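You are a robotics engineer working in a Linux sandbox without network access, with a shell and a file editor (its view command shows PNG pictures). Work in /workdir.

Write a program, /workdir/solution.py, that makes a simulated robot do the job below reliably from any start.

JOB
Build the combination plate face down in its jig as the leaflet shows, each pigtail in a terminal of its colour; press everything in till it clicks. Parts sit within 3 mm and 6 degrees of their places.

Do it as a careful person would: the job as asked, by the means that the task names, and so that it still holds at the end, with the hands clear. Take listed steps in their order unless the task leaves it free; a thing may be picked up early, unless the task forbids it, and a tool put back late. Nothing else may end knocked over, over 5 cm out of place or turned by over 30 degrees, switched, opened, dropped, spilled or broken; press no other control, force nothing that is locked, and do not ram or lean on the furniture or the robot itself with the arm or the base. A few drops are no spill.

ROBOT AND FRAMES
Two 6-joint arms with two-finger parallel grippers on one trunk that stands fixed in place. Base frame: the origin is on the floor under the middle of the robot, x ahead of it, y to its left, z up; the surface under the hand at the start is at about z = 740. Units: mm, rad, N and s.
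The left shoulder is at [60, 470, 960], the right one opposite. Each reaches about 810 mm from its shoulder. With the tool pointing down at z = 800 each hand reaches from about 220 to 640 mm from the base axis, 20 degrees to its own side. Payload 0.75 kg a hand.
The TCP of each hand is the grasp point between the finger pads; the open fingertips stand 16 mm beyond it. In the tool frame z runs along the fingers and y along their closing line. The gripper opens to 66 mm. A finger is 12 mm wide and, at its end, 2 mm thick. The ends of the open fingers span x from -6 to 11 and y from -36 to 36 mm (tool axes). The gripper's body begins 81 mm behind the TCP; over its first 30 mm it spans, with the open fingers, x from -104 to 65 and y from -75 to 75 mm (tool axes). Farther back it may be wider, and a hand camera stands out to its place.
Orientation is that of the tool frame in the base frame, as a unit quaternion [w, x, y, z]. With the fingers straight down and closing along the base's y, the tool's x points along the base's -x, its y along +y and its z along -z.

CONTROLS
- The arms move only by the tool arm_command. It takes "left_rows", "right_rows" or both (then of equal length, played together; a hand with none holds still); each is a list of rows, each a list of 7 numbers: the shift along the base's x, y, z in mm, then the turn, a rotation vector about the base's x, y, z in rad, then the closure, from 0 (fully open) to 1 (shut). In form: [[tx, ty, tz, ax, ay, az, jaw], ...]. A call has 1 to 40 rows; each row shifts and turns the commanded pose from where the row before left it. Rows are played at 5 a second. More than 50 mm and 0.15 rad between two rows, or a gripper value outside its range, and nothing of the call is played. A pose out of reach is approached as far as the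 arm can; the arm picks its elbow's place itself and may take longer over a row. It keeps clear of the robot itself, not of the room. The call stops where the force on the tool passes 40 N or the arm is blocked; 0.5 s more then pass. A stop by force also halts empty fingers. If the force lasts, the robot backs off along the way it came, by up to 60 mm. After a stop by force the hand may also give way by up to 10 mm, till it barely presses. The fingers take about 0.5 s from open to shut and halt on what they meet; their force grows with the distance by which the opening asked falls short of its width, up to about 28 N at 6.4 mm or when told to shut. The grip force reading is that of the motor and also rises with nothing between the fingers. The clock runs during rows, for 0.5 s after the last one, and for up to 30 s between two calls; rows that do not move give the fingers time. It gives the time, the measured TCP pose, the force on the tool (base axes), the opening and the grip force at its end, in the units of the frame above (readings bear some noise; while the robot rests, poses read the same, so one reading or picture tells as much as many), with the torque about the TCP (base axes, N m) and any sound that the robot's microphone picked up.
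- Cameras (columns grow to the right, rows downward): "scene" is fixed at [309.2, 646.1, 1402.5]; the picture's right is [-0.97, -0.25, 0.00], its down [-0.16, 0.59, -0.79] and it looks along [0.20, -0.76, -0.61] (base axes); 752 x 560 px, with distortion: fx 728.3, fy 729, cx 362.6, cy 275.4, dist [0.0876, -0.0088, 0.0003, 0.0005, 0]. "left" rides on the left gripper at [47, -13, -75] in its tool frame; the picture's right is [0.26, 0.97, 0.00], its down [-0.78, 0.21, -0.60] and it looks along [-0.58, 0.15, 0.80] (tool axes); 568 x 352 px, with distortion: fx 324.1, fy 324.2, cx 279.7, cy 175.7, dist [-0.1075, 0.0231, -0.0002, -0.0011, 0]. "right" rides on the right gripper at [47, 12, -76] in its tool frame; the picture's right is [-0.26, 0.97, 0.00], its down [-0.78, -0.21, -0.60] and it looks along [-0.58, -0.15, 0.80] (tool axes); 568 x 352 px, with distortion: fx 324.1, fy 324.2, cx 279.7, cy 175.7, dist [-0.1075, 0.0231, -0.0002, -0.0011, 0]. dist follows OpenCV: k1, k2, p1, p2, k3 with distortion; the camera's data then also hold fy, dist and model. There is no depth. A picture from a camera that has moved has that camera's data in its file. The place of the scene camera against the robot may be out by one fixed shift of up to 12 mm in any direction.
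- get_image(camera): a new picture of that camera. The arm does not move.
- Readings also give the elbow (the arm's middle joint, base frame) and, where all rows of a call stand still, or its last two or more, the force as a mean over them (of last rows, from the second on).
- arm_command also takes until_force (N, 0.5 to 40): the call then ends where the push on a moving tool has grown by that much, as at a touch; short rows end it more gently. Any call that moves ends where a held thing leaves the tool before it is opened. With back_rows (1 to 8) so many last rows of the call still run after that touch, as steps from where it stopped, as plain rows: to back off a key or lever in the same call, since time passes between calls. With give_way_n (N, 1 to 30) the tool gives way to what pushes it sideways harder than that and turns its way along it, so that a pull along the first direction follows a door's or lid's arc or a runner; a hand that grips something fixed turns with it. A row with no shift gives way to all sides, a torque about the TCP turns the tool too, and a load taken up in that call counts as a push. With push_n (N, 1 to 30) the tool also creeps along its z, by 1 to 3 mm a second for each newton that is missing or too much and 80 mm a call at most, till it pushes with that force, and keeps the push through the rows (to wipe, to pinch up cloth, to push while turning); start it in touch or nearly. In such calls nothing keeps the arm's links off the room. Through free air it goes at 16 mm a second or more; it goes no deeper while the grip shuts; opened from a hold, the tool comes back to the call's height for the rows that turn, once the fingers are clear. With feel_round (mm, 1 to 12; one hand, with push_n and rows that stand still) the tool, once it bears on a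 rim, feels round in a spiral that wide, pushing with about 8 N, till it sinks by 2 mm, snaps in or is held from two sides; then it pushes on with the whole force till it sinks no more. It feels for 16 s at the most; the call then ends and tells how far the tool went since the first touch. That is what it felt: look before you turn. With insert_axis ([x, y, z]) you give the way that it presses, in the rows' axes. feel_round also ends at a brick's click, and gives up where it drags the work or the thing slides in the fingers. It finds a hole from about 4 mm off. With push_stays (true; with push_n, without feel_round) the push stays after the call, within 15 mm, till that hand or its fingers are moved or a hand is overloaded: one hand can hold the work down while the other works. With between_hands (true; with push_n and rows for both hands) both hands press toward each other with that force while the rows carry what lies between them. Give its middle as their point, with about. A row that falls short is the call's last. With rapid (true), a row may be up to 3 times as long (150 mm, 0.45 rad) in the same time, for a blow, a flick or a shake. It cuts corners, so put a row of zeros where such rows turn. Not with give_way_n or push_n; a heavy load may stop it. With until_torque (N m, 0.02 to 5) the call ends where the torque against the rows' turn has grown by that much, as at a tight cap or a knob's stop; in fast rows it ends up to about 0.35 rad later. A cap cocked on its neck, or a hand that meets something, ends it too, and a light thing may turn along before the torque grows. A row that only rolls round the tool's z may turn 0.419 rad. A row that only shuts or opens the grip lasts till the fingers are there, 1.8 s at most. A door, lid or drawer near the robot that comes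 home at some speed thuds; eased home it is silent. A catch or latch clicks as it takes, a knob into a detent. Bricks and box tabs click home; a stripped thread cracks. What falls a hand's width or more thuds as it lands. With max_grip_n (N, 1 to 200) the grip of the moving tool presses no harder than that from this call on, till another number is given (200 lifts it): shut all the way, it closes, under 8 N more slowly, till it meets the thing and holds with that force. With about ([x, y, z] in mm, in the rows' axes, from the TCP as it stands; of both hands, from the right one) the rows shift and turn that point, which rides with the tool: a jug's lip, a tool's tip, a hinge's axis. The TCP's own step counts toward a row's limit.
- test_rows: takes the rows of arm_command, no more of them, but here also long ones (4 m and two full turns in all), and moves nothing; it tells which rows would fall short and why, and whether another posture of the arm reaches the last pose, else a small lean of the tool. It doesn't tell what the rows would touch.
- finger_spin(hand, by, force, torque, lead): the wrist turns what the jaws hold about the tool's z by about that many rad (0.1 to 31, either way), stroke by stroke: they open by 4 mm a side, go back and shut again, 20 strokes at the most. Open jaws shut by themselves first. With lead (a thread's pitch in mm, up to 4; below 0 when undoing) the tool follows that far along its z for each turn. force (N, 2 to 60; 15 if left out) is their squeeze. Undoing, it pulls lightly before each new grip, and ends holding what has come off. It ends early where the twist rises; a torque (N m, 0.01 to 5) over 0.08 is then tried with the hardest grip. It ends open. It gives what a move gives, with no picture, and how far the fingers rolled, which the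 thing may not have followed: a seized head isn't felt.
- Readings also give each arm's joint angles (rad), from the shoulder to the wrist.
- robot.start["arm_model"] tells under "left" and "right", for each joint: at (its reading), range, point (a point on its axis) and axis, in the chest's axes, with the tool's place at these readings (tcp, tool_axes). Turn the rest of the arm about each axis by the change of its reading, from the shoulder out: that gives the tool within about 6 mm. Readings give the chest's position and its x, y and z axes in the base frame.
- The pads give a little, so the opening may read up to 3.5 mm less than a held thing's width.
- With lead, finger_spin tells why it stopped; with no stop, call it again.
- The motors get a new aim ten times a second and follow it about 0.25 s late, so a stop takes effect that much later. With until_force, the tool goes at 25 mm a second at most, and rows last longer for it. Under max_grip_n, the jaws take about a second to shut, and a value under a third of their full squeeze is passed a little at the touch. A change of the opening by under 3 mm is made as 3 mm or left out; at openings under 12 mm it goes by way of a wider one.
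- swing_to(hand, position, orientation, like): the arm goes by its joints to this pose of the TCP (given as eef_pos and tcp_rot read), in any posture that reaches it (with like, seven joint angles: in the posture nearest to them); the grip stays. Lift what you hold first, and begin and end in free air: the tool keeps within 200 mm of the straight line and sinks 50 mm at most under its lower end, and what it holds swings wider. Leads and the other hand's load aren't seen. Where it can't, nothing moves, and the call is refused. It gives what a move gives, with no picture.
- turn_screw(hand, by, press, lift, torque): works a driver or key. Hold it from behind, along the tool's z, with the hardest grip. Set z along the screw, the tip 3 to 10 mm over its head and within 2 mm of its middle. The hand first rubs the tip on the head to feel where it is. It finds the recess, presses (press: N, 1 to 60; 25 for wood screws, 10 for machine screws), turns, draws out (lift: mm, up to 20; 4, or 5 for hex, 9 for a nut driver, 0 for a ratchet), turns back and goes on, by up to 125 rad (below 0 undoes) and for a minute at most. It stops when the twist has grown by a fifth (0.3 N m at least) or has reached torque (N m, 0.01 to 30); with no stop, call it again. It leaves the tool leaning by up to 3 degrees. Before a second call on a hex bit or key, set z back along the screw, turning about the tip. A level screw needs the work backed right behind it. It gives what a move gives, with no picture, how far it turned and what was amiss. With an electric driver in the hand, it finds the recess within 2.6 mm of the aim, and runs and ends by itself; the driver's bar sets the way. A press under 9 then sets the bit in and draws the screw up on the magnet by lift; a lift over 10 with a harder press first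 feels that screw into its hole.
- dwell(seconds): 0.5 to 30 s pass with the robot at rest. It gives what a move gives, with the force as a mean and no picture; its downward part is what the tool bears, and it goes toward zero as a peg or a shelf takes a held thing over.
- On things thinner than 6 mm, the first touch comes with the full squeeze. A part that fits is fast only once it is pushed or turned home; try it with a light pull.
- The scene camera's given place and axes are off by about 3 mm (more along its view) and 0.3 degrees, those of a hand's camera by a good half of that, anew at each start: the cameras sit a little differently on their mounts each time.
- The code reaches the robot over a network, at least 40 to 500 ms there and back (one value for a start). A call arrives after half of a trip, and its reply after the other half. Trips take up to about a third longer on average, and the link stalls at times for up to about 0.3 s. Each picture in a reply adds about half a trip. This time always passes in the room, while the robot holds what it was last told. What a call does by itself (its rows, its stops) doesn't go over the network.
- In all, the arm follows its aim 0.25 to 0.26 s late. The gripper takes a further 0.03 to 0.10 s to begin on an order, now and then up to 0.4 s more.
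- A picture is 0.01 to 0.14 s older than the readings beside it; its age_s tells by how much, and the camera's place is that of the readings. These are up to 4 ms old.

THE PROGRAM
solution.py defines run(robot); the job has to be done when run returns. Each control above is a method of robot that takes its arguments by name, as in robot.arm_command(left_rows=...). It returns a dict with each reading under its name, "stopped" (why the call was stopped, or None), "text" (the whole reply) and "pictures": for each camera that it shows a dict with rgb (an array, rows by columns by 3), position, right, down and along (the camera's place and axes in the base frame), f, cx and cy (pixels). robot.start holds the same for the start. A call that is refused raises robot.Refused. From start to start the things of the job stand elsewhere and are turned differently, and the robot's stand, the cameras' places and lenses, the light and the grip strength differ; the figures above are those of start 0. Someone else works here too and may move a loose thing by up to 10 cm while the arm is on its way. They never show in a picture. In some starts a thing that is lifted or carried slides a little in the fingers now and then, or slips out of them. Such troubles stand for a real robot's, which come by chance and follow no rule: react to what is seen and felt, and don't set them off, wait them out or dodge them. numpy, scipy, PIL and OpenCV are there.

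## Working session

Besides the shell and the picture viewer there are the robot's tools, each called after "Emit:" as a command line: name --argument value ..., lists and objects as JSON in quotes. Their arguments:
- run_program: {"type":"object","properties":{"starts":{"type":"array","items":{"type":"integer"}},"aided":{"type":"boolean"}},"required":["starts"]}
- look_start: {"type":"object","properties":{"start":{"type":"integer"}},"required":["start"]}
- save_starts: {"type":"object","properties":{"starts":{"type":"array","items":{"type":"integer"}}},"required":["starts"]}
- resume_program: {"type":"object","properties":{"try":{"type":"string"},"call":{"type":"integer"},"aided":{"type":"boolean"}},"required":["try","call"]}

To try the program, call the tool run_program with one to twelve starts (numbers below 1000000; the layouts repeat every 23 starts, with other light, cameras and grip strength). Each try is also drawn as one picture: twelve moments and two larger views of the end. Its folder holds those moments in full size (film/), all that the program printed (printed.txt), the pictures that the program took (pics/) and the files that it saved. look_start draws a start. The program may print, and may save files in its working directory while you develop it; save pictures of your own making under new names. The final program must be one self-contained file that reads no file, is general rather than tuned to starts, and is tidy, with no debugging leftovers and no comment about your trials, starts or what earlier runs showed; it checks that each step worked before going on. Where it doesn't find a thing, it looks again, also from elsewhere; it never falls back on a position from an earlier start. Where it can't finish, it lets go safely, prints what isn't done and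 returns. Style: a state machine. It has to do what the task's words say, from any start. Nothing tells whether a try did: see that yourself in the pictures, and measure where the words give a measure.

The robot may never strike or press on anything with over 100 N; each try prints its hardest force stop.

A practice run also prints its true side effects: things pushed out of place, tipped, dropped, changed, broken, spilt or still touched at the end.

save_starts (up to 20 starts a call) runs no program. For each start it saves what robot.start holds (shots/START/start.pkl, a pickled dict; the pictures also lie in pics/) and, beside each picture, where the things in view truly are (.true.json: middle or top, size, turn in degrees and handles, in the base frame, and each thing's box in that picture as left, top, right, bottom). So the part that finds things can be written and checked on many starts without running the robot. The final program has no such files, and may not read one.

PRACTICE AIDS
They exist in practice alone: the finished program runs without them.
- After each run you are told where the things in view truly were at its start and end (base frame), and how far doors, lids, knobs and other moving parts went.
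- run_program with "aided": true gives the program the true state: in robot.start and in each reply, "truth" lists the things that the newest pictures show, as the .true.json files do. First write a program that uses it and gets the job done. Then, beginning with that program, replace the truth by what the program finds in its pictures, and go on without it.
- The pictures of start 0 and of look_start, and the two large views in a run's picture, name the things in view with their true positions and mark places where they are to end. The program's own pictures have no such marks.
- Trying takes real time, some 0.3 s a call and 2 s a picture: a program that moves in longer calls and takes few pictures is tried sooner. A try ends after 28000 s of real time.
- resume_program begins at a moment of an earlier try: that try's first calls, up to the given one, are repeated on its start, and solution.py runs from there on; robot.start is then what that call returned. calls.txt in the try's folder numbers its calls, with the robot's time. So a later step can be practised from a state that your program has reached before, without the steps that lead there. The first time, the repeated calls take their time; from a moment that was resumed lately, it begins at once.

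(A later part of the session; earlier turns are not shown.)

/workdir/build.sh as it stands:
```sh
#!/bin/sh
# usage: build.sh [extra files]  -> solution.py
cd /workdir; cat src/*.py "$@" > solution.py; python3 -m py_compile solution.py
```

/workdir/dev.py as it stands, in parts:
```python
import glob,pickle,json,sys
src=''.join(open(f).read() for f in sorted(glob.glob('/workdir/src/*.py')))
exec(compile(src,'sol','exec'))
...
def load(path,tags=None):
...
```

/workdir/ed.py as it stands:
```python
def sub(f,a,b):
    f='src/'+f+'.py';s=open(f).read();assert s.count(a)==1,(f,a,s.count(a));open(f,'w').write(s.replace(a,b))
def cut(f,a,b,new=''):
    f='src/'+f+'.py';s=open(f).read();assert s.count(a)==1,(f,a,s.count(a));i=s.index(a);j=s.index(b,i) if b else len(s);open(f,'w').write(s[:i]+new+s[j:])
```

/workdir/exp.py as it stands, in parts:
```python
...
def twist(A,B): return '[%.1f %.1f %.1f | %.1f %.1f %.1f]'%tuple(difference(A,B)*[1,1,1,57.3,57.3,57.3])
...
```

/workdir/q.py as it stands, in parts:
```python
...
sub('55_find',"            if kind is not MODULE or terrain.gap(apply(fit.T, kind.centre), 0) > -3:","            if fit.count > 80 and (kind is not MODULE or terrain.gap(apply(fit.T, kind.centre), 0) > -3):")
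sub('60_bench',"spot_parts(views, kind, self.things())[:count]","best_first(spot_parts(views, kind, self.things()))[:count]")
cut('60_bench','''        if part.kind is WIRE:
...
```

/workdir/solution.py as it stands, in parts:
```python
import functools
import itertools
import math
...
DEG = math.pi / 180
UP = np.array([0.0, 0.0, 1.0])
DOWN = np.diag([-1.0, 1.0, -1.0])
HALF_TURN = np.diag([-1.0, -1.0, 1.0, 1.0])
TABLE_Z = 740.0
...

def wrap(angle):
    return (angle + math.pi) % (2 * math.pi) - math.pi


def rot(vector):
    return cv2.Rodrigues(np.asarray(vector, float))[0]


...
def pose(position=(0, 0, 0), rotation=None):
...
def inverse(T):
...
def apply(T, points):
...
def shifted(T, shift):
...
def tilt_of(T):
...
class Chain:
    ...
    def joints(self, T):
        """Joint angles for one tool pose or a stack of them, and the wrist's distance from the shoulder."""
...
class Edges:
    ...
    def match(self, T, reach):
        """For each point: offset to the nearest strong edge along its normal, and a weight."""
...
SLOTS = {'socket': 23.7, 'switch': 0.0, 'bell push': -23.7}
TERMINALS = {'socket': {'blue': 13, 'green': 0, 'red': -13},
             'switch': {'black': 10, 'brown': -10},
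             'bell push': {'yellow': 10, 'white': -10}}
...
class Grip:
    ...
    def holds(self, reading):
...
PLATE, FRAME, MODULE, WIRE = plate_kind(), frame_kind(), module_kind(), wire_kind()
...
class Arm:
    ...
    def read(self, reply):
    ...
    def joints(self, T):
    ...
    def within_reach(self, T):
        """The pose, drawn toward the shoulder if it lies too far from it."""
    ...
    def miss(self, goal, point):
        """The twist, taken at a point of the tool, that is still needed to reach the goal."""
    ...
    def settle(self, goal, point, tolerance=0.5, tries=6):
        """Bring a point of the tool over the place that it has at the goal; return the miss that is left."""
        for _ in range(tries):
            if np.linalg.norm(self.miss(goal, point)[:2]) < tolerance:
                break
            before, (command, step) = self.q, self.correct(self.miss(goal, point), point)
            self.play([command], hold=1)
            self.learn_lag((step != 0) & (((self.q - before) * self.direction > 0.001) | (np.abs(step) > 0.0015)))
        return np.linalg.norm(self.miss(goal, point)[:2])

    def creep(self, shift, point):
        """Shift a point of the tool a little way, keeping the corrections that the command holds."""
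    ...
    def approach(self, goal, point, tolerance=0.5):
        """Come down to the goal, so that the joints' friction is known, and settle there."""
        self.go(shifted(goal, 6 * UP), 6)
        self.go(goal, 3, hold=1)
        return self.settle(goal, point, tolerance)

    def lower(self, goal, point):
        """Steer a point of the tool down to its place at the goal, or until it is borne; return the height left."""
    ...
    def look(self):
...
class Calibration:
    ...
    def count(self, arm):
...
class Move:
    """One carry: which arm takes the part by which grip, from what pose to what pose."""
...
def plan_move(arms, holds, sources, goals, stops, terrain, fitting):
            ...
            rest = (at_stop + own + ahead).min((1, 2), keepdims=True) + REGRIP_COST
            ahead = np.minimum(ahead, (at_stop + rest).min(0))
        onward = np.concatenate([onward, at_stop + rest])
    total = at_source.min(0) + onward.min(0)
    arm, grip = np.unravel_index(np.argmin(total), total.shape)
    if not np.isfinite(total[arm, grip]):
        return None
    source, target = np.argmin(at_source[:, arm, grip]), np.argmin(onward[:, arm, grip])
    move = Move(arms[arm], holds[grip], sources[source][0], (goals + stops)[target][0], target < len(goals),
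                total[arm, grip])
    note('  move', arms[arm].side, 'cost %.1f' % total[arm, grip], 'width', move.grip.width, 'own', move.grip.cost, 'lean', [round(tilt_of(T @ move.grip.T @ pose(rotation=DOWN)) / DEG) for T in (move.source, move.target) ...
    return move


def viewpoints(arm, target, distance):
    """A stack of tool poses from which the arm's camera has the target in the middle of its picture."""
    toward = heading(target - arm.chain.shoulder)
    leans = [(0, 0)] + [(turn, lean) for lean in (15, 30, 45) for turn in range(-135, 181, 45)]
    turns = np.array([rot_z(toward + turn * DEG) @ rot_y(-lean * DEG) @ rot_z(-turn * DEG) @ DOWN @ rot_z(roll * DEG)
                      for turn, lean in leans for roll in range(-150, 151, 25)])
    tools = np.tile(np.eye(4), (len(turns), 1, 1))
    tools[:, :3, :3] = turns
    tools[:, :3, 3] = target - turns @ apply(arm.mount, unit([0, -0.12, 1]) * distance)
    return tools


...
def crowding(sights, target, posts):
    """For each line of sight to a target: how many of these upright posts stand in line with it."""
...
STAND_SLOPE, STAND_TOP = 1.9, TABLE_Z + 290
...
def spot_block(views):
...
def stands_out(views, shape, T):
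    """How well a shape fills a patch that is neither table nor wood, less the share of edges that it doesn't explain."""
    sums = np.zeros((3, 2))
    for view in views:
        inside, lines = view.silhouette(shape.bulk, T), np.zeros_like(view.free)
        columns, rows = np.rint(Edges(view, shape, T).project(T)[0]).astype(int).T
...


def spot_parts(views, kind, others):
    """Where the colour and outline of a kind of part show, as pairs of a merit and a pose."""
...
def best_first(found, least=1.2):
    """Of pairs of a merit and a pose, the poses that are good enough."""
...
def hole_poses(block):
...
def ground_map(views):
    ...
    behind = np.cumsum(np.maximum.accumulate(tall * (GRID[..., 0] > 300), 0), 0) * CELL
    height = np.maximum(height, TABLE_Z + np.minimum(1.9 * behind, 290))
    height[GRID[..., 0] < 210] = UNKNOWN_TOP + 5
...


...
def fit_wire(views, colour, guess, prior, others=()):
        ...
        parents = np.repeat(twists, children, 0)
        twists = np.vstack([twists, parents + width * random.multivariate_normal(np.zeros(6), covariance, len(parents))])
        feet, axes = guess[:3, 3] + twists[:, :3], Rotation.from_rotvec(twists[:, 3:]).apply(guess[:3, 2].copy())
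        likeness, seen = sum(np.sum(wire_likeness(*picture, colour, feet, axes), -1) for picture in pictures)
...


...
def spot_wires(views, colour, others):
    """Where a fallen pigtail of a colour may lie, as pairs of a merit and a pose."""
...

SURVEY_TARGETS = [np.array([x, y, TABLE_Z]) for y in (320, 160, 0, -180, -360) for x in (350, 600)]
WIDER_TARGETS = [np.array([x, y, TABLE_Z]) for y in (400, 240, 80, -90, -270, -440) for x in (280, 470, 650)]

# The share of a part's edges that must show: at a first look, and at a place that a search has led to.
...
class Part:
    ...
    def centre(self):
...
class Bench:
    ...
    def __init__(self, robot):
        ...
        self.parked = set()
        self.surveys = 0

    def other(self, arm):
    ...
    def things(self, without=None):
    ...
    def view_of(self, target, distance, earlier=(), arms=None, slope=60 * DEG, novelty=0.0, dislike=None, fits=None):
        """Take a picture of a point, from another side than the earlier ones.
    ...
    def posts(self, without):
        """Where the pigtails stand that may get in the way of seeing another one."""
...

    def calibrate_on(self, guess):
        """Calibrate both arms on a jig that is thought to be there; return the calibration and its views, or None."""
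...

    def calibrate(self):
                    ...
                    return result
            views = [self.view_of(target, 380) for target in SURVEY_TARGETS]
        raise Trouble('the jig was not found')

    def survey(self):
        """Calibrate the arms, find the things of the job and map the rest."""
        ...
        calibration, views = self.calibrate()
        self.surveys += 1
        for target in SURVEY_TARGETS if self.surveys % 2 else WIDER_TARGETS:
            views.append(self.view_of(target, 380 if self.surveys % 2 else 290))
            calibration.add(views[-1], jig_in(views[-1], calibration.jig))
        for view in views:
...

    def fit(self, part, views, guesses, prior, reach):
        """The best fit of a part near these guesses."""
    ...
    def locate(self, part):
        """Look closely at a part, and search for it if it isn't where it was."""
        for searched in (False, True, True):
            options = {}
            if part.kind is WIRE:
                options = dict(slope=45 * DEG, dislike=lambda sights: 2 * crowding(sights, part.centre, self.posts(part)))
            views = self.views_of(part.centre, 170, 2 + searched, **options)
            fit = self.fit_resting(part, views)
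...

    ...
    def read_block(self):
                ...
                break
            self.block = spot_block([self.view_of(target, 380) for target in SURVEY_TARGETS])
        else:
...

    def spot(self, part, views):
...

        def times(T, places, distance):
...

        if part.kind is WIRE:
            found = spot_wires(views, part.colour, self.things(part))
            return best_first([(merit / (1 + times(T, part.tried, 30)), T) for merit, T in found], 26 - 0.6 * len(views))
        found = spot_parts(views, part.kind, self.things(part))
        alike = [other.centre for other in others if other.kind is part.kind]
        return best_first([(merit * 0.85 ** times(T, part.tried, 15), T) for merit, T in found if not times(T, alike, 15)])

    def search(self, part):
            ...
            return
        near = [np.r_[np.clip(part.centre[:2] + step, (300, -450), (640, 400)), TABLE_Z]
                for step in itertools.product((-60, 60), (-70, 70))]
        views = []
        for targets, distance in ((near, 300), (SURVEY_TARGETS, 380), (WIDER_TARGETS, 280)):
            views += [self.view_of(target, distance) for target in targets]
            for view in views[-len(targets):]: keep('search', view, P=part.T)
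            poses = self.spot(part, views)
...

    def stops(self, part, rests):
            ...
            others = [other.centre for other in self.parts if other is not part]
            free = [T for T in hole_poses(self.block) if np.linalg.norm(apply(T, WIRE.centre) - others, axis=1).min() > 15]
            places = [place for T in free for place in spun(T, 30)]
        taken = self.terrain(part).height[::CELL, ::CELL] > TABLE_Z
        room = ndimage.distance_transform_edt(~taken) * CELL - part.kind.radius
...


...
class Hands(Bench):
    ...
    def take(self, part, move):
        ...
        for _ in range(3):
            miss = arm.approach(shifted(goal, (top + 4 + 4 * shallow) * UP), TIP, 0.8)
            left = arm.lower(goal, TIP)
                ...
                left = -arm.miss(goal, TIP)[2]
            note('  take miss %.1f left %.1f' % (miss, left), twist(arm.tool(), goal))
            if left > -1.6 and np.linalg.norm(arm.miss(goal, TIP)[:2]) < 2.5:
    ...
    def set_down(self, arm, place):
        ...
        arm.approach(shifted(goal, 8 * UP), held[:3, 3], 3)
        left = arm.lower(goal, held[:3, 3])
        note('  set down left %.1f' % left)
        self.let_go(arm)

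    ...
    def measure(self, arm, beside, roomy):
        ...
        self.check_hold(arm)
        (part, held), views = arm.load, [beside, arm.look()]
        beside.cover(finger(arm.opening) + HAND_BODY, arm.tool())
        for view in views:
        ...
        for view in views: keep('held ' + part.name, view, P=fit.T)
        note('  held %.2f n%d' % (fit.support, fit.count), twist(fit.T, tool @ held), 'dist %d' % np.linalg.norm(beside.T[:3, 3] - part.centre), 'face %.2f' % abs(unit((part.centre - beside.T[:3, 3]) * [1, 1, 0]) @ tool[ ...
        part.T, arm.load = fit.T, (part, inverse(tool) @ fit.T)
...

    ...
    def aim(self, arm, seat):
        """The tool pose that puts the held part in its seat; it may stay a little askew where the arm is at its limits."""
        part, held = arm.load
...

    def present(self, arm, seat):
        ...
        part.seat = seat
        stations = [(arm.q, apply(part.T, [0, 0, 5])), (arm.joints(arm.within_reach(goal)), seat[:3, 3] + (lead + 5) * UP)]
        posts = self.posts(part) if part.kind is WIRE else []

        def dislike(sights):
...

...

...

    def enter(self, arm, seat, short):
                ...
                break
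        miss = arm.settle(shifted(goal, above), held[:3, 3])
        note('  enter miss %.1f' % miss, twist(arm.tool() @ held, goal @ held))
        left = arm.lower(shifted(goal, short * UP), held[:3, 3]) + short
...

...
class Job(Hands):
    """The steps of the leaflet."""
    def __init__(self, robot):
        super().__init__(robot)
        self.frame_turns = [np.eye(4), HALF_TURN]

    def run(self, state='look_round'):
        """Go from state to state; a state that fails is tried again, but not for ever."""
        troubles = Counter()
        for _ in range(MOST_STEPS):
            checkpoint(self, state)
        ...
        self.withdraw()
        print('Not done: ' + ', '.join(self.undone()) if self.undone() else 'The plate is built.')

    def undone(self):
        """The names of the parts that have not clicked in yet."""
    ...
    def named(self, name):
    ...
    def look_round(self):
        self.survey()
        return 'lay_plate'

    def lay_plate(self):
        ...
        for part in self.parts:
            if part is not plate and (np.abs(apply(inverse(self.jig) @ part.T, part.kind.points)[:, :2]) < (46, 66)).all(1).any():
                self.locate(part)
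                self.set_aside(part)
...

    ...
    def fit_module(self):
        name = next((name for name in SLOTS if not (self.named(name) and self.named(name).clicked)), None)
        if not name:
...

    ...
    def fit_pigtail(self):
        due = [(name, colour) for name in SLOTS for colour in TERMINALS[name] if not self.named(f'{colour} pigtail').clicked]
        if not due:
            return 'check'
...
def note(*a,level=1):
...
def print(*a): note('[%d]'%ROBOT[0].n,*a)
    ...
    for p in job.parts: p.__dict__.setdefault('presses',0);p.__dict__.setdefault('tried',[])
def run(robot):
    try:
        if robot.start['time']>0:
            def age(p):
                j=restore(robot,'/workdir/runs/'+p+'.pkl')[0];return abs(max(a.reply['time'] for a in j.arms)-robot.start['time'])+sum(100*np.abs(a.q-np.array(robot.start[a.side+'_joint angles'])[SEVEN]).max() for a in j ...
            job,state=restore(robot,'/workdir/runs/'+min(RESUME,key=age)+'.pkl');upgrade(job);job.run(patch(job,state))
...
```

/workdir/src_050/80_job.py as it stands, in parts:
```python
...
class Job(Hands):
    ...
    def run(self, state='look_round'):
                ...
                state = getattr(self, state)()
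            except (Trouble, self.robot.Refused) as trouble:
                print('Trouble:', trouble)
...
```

```bash
cd /workdir && cat > a.py <<'EOF'
from ed import *
sub('10_geometry','import functools\n','''"""Build the combination plate in its jig: plate, frame, three modules and seven pigtails.

The arms are first calibrated on the jig. Each part is then found in the hands' pictures by its edges, picked up
(with a new grip on the table where it lies the wrong way up), measured in the hand and pressed in till it clicks.
The state machine that orders and checks the steps is the class Job, at the end.
"""

import functools
''')
sub('55_find','''    """How well a shape fills a patch that is neither table nor wood, less the share of edges that it doesn't explain."""''',
 '''    """How well a shape fills a patch that is neither table nor wood, less the share of unexplained edges there."""''')
sub('55_find','TABLE_Z + np.minimum(1.9 * behind, 290))','np.minimum(TABLE_Z + STAND_SLOPE * behind, STAND_TOP))')
sub('57_wire','''        twists = np.vstack([twists, parents + width * random.multivariate_normal(np.zeros(6), covariance, len(parents))])
''','''        steps = width * random.multivariate_normal(np.zeros(6), covariance, len(parents))
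        twists = np.vstack([twists, parents + steps])
''')
sub('60_bench','''            options = {}
            if part.kind is WIRE:
                options = dict(slope=45 * DEG, dislike=lambda sights: 2 * crowding(sights, part.centre, self.posts(part)))
''','')
sub('60_bench','''search for it if it isn't where it was."""
''','''search for it if it isn't where it was."""
        def dislike(sights):
            return 2 * crowding(sights, part.centre, self.posts(part))

        options = dict(slope=45 * DEG, dislike=dislike) if part.kind is WIRE else {}
''')
sub('60_bench','''            found = spot_wires(views, part.colour, self.things(part))
            return best_first([(merit / (1 + times(T, part.tried, 30)), T) for merit, T in found], 26 - 0.6 * len(views))
        found = spot_parts(views, part.kind, self.things(part))
        alike = [other.centre for other in others if other.kind is part.kind]
        return best_first([(merit * 0.85 ** times(T, part.tried, 15), T) for merit, T in found if not times(T, alike, 15)])
''','''            found, least = spot_wires(views, part.colour, self.things(part)), 26 - 0.6 * len(views)
            return best_first([(merit / (1 + times(T, part.tried, 30)), T) for merit, T in found], least)
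        alike = [other.centre for other in others if other.kind is part.kind]
        found = [(merit, T) for merit, T in spot_parts(views, part.kind, self.things(part)) if not times(T, alike, 15)]
        return best_first([(merit * 0.85 ** times(T, part.tried, 15), T) for merit, T in found])
''')
sub('60_bench','''            free = [T for T in hole_poses(self.block) if np.linalg.norm(apply(T, WIRE.centre) - others, axis=1).min() > 15]
''','''            free = [T for T in hole_poses(self.block)
                    if np.linalg.norm(apply(T, WIRE.centre) - others, axis=1).min() > 15]
''')
sub('60_bench','''SURVEY_TARGETS = [np.array([x, y, TABLE_Z]) for y in (320, 160, 0, -180, -360) for x in (350, 600)]
WIDER_TARGETS = [np.array([x, y, TABLE_Z]) for y in (400, 240, 80, -90, -270, -440) for x in (280, 470, 650)]
''','''# Ways to look over the whole table: the places to look at, and from how far.
QUICK_SWEEP = ([(x, y) for y in (320, 160, 0, -180, -360) for x in (350, 600)], 380)
CLOSE_SWEEP = ([(x, y) for y in (400, 240, 80, -90, -270, -440) for x in (280, 470, 650)], 285)
''')
sub('60_bench','        self.surveys = 0\n','')
sub('60_bench','''    def calibrate_on(self, guess):''','''    def sweep(self, places, distance):
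        return [self.view_of(np.r_[place, TABLE_Z], distance) for place in places]

    def calibrate_on(self, guess):''')
sub('60_bench','''            views = [self.view_of(target, 380) for target in SURVEY_TARGETS]
        raise''','''            views = self.sweep(*QUICK_SWEEP)
        raise''')
sub('60_bench','def survey(self):','def survey(self, places, distance):')
sub('60_bench','''        self.surveys += 1
        for target in SURVEY_TARGETS if self.surveys % 2 else WIDER_TARGETS:
            views.append(self.view_of(target, 380 if self.surveys % 2 else 290))
''','''        for place in places:
            views += self.sweep([place], distance)
''')
sub('60_bench','spot_block([self.view_of(target, 380) for target in SURVEY_TARGETS])','spot_block(self.sweep(*QUICK_SWEEP))')
sub('60_bench','''        near = [np.r_[np.clip(part.centre[:2] + step, (300, -450), (640, 400)), TABLE_Z]
''','''        near = [np.clip(part.centre[:2] + step, (300, -450), (640, 400))
''')
sub('60_bench','''        for targets, distance in ((near, 300), (SURVEY_TARGETS, 380), (WIDER_TARGETS, 280)):
            views += [self.view_of(target, distance) for target in targets]
            for view in views[-len(targets):]: keep''','''        for places, distance in ((near, 300), QUICK_SWEEP, CLOSE_SWEEP):
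            views += self.sweep(places, distance)
            for view in views[-len(places):]: keep''')
sub('50_plan','''    move = Move(arms[arm], holds[grip], sources[source][0], (goals + stops)[target][0], target < len(goals),
                total[arm, grip])
''','')
cut('50_plan',"    note('  move', arms[arm].side",'\n\ndef viewpoints','''    note('  move', arms[arm].side, 'cost %.1f' % total[arm, grip], 'width', holds[grip].width, 'own', holds[grip].cost, 'lean', [round(tilt_of(T @ holds[grip].T @ pose(rotation=DOWN)) / DEG) for T in (sources[source][0], (goals + stops)[target][0])], target < len(goals), (goals + stops)[target][0][:3, 3].round())
    return Move(arms[arm], holds[grip], sources[source][0], (goals + stops)[target][0], target < len(goals),
                total[arm, grip])
''')
sub('70_hands','''            miss = arm.approach(shifted(goal, (top''','''            arm.approach(shifted(goal, (top''')
sub('70_hands',"note('  take miss %.1f left %.1f' % (miss, left)","note('  take left %.1f' % left")
sub('70_hands','''        left = arm.lower(goal, held[:3, 3])
        note('  set down left %.1f' % left)
''','''        arm.lower(goal, held[:3, 3])
        note('  set down left %.1f' % -arm.miss(goal, held[:3, 3])[2])
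''')
sub('70_hands','''        miss = arm.settle(shifted(goal, above), held[:3, 3])
        note('  enter miss %.1f' % miss,''','''        arm.settle(shifted(goal, above), held[:3, 3])
        note('  enter',''')
sub('40_motion','''that it has at the goal; return the miss that is left."""''','''that it has at the goal."""''')
sub('40_motion','''        return np.linalg.norm(self.miss(goal, point)[:2])

''','\n')
sub('40_motion','        return self.settle(goal, point, tolerance)','        self.settle(goal, point, tolerance)')
sub('70_hands','''"""The tool pose that puts the held part in its seat; it may stay a little askew where the arm is at its limits."""''',
 '''"""The tool pose that puts the held part in its seat, a little askew if the arm is at its limits."""''')
sub('70_hands','''        stations = [(arm.q, apply(part.T, [0, 0, 5])), (arm.joints(arm.within_reach(goal)), seat[:3, 3] + (lead + 5) * UP)]
''','''        stations = [(arm.q, apply(part.T, [0, 0, 5])),
                    (arm.joints(arm.within_reach(goal)), seat[:3, 3] + (lead + 5) * UP)]
''')
sub('80_job','''            if part is not plate and (np.abs(apply(inverse(self.jig) @ part.T, part.kind.points)[:, :2]) < (46, 66)).all(1).any():
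''','''            in_jig = (np.abs(apply(inverse(self.jig) @ part.T, part.kind.points)[:, :2]) < (46, 66)).all(1).any()
            if in_jig and part is not plate:
''')
sub('80_job','''        due = [(name, colour) for name in SLOTS for colour in TERMINALS[name] if not self.named(f'{colour} pigtail').clicked]
''','''        due = [(name, colour) for name in SLOTS for colour in TERMINALS[name] if f'{colour} pigtail' in self.undone()]
''')
sub('80_job','''name = next((name for name in SLOTS if not (self.named(name) and self.named(name).clicked)), None)''','''name = next((name for name in SLOTS if name in self.undone()), None)''')
sub('80_job','''        self.frame_turns = [np.eye(4), HALF_TURN]

''','''        self.frame_turns = [np.eye(4), HALF_TURN]
        self.sweeps = itertools.cycle([QUICK_SWEEP, CLOSE_SWEEP])

''')
sub('80_job','self.survey()','self.survey(*next(self.sweeps))')
sub('80_job','''print('Not done: ' + ', '.join(self.undone()) if self.undone() else 'The plate is built.')''',
'''print('Not done: ' + ', '.join(self.undone() + ['the last check']) if state else 'The plate is built.')''')
EOF
python3 a.py
cat > final.py <<'EOF'
import glob,re,ast,builtins,sys
text=''.join(open(f).read() for f in sorted(glob.glob('/workdir/src/*.py')))
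lines=[l for l in text.split('\n') if not re.match(r'\s*(note\(|keep\(|checkpoint\(|for view in views.*: keep\()',l)]
text='\n'.join(lines).replace("def run(self, state='look_round'):","def run(self):").replace("        troubles = Counter()\n","        state, troubles = 'look_round', Counter()\n")
text+='\n\ndef run(robot):\n    Job(robot).run()\n'
open('/workdir/solution.py','w').write(text)
tree=ast.parse(text)
loads={n.id for n in ast.walk(tree) if isinstance(n,ast.Name) and isinstance(n.ctx,ast.Load)}
attrs={n.attr for n in ast.walk(tree) if isinstance(n,ast.Attribute) and isinstance(n.ctx,ast.Load)}
strings={n.value for n in ast.walk(tree) if isinstance(n,ast.Constant) and isinstance(n.value,str)}
ns={};exec(compile(text,'solution.py','exec'),ns)
print('unused globals',[k for k in ns if k not in loads and not k.startswith('_') and k!='run'])
print('unused methods',[f.name for c in tree.body if isinstance(c,ast.ClassDef) for f in c.body if isinstance(f,ast.FunctionDef) and f.name not in attrs|strings and not f.name.startswith('__')])
print('unread attributes',{n.attr for n in ast.walk(tree) if isinstance(n,ast.Attribute) and isinstance(n.ctx,ast.Store)}-attrs)
import symtable
def walk(t):
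    for s in t.get_symbols():
        if s.is_global() and s.is_referenced() and s.get_name() not in ns and not hasattr(builtins,s.get_name()): print('undefined',t.get_name(),s.get_name())
    for c in t.get_children(): walk(c)
walk(symtable.symtable(text,'s','exec'))
for f in ast.walk(tree):
    if isinstance(f,ast.FunctionDef):
        st={n.id for n in ast.walk(f) if isinstance(n,ast.Name) and isinstance(n.ctx,ast.Store)}|{a.arg for a in f.args.args}
        ld={n.id for n in ast.walk(f) if isinstance(n,ast.Name) and isinstance(n.ctx,ast.Load)}
        if st-ld-{'_','self'}: print('unused in',f.name,st-ld-{'_','self'})
print('long',[(i+1,len(l)) for i,l in enumerate(text.split('\n')) if len(l)>120],'lines',text.count('\n'))
print('dev words',re.findall(r'.*\b(?:note|keep|checkpoint|truth|open|pickle)\(.*',text))
EOF
python3 final.py; grep -n -E "^\s*#" solution.py | grep -v -- "-----" | cut -c1-140
```

```text
unused globals ['wrap']
unused methods []
unread attributes set()
undefined top x
undefined top y
undefined top hole
undefined top name
undefined top terminals
unused in outline {'eye'}
unused in measure {'held'}
long [] lines 2451
dev words []
21:# Geometry. Poses are 4 x 4 matrices, lengths mm, angles rad.
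219:# The arms' kinematics and the hand's shape.
341:# Pictures, and fitting a shape's edges to them.
550:# Colours, and maps of the table made from them.
617:# The things of the job, each in its own frame, and the ways to hold them.
630:# What the leaflet shows from above: the y of each module's slot in the frame, and the x of each of its terminals.
789:# Moving one arm.
792:# A joint rests this far (rad) from its command: it sags under weight and trails by its friction.
1057:# What stands on the table, and ways round it.
1221:# Finding things in pictures.
1227:# The tone of each terminal's ring against its module, and of each pigtail against the table.
1419:# Finding a pigtail by its colours: it is too thin to be found by its edges alone.
1535:# What is known of the table, and looking at it.
1538:# Ways to look over the whole table: the places to look at, and from how far.
1542:# The share of a part's edges that must show: at a first look, and at a place that a search has led to.
1874:# Handling the parts.
1877:# How far above its seat each kind of part first meets the seat's rim.
2179:# The job, as a state machine. Each state does one step, checks it and names the next state.
```

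```bash
cd /workdir && cat > a.py <<'EOF'
from ed import *
cut('10_geometry','def wrap(angle):','def rot(vector)')
sub('70_hands','''        (part, held), views = arm.load, [beside, arm.look()]
''','''        part, views = arm.load[0], [beside, arm.look()]
''')
sub('70_hands',"twist(fit.T, tool @ held), 'dist","twist(fit.T, tool @ arm.load[1]), 'dist")
s=open('src/80_job.py').read().replace('except (Trouble, self.robot.Refused) as','except self.setbacks as');open('src/80_job.py','w').write(s)
sub('80_job','''        self.frame_turns = [np.eye(4), HALF_TURN]
        self.sweeps''','''        self.setbacks = (Trouble, robot.Refused, ValueError)
        self.frame_turns = [np.eye(4), HALF_TURN]
        self.sweeps''')
EOF
python3 a.py; sed -i "/setdefault('surveys'/d" exp.py; python3 final.py | grep -v "undefined top"; sed -n '/^class Job/,/def named/p' solution.py; tail -16 solution.py
```

```text
unused globals []
unused methods []
unread attributes set()
unused in outline {'eye'}
long [] lines 2448
dev words []
class Job(Hands):
    """The steps of the leaflet."""

    def __init__(self, robot):
        super().__init__(robot)
        self.setbacks = (Trouble, robot.Refused, ValueError)
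        self.frame_turns = [np.eye(4), HALF_TURN]
        self.sweeps = itertools.cycle([QUICK_SWEEP, CLOSE_SWEEP])

    def run(self):
        """Go from state to state; a state that fails is tried again, but not for ever."""
        state, troubles = 'look_round', Counter()
        for _ in range(MOST_STEPS):
            print('Step:', state.replace('_', ' '))
            try:
                state = getattr(self, state)()
            except self.setbacks as trouble:
                print('Trouble:', trouble)
                troubles[state, len(self.undone())] += 1
                self.recover()
            if not state or max(troubles.values(), default=0) >= TRIES:
                break
        self.withdraw()
        print('Not done: ' + ', '.join(self.undone() + ['the last check']) if state else 'The plate is built.')

    def undone(self):
        """The names of the parts that have not clicked in yet."""
        names = ['plate', 'frame', *SLOTS, *(f'{colour} pigtail' for colour in WIRE_TONES)]
        return [name for name in names if not (self.named(name) and self.named(name).clicked)]

    def withdraw(self):
        for arm in self.arms:
            try:
                self.park(arm)
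            except self.setbacks as trouble:
                print('Trouble:', trouble)

    def recover(self):
        """Leave a part that is in its seat there, put down one that is still held, and take the hands up."""
        for arm in self.arms:
            try:
                if arm.load:
                    self.check_hold(arm)
                    part = arm.load[0]
                    if part.seat is None or part.T[2, 3] - part.seat[2, 3] > LEAD[part.kind] - 5:
                        arm.relax()
                        arm.rise(LIFT, 4)
                        self.put_away(arm)
            except self.setbacks as trouble:
                print('Trouble:', trouble)
            if arm.load:
                self.put_down_here(arm)
            elif arm not in self.parked:
                arm.rise(LIFT)

    def named(self, name):
        part.clicked, part.T, part.seat, part.presses = True, seat, seat, 1
        return 'fit_pigtail'

    def check(self):
        """Look once more at the finished work; a pigtail that is missing from its terminal is fitted again."""
        self.locate_build()
        pigtails = self.of_kind(WIRE)
        views = self.views_of(np.mean([part.centre for part in pigtails], 0), 190, 4, slope=40 * DEG)
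        for part in pigtails:
            fit = fit_wire(views, part.colour, part.seat, spread(1, 1), self.around(part))
            part.clicked = fit.support > 0.12
        return None if all(part.clicked for part in pigtails) else 'fit_pigtail'


def run(robot):
    Job(robot).run()
```

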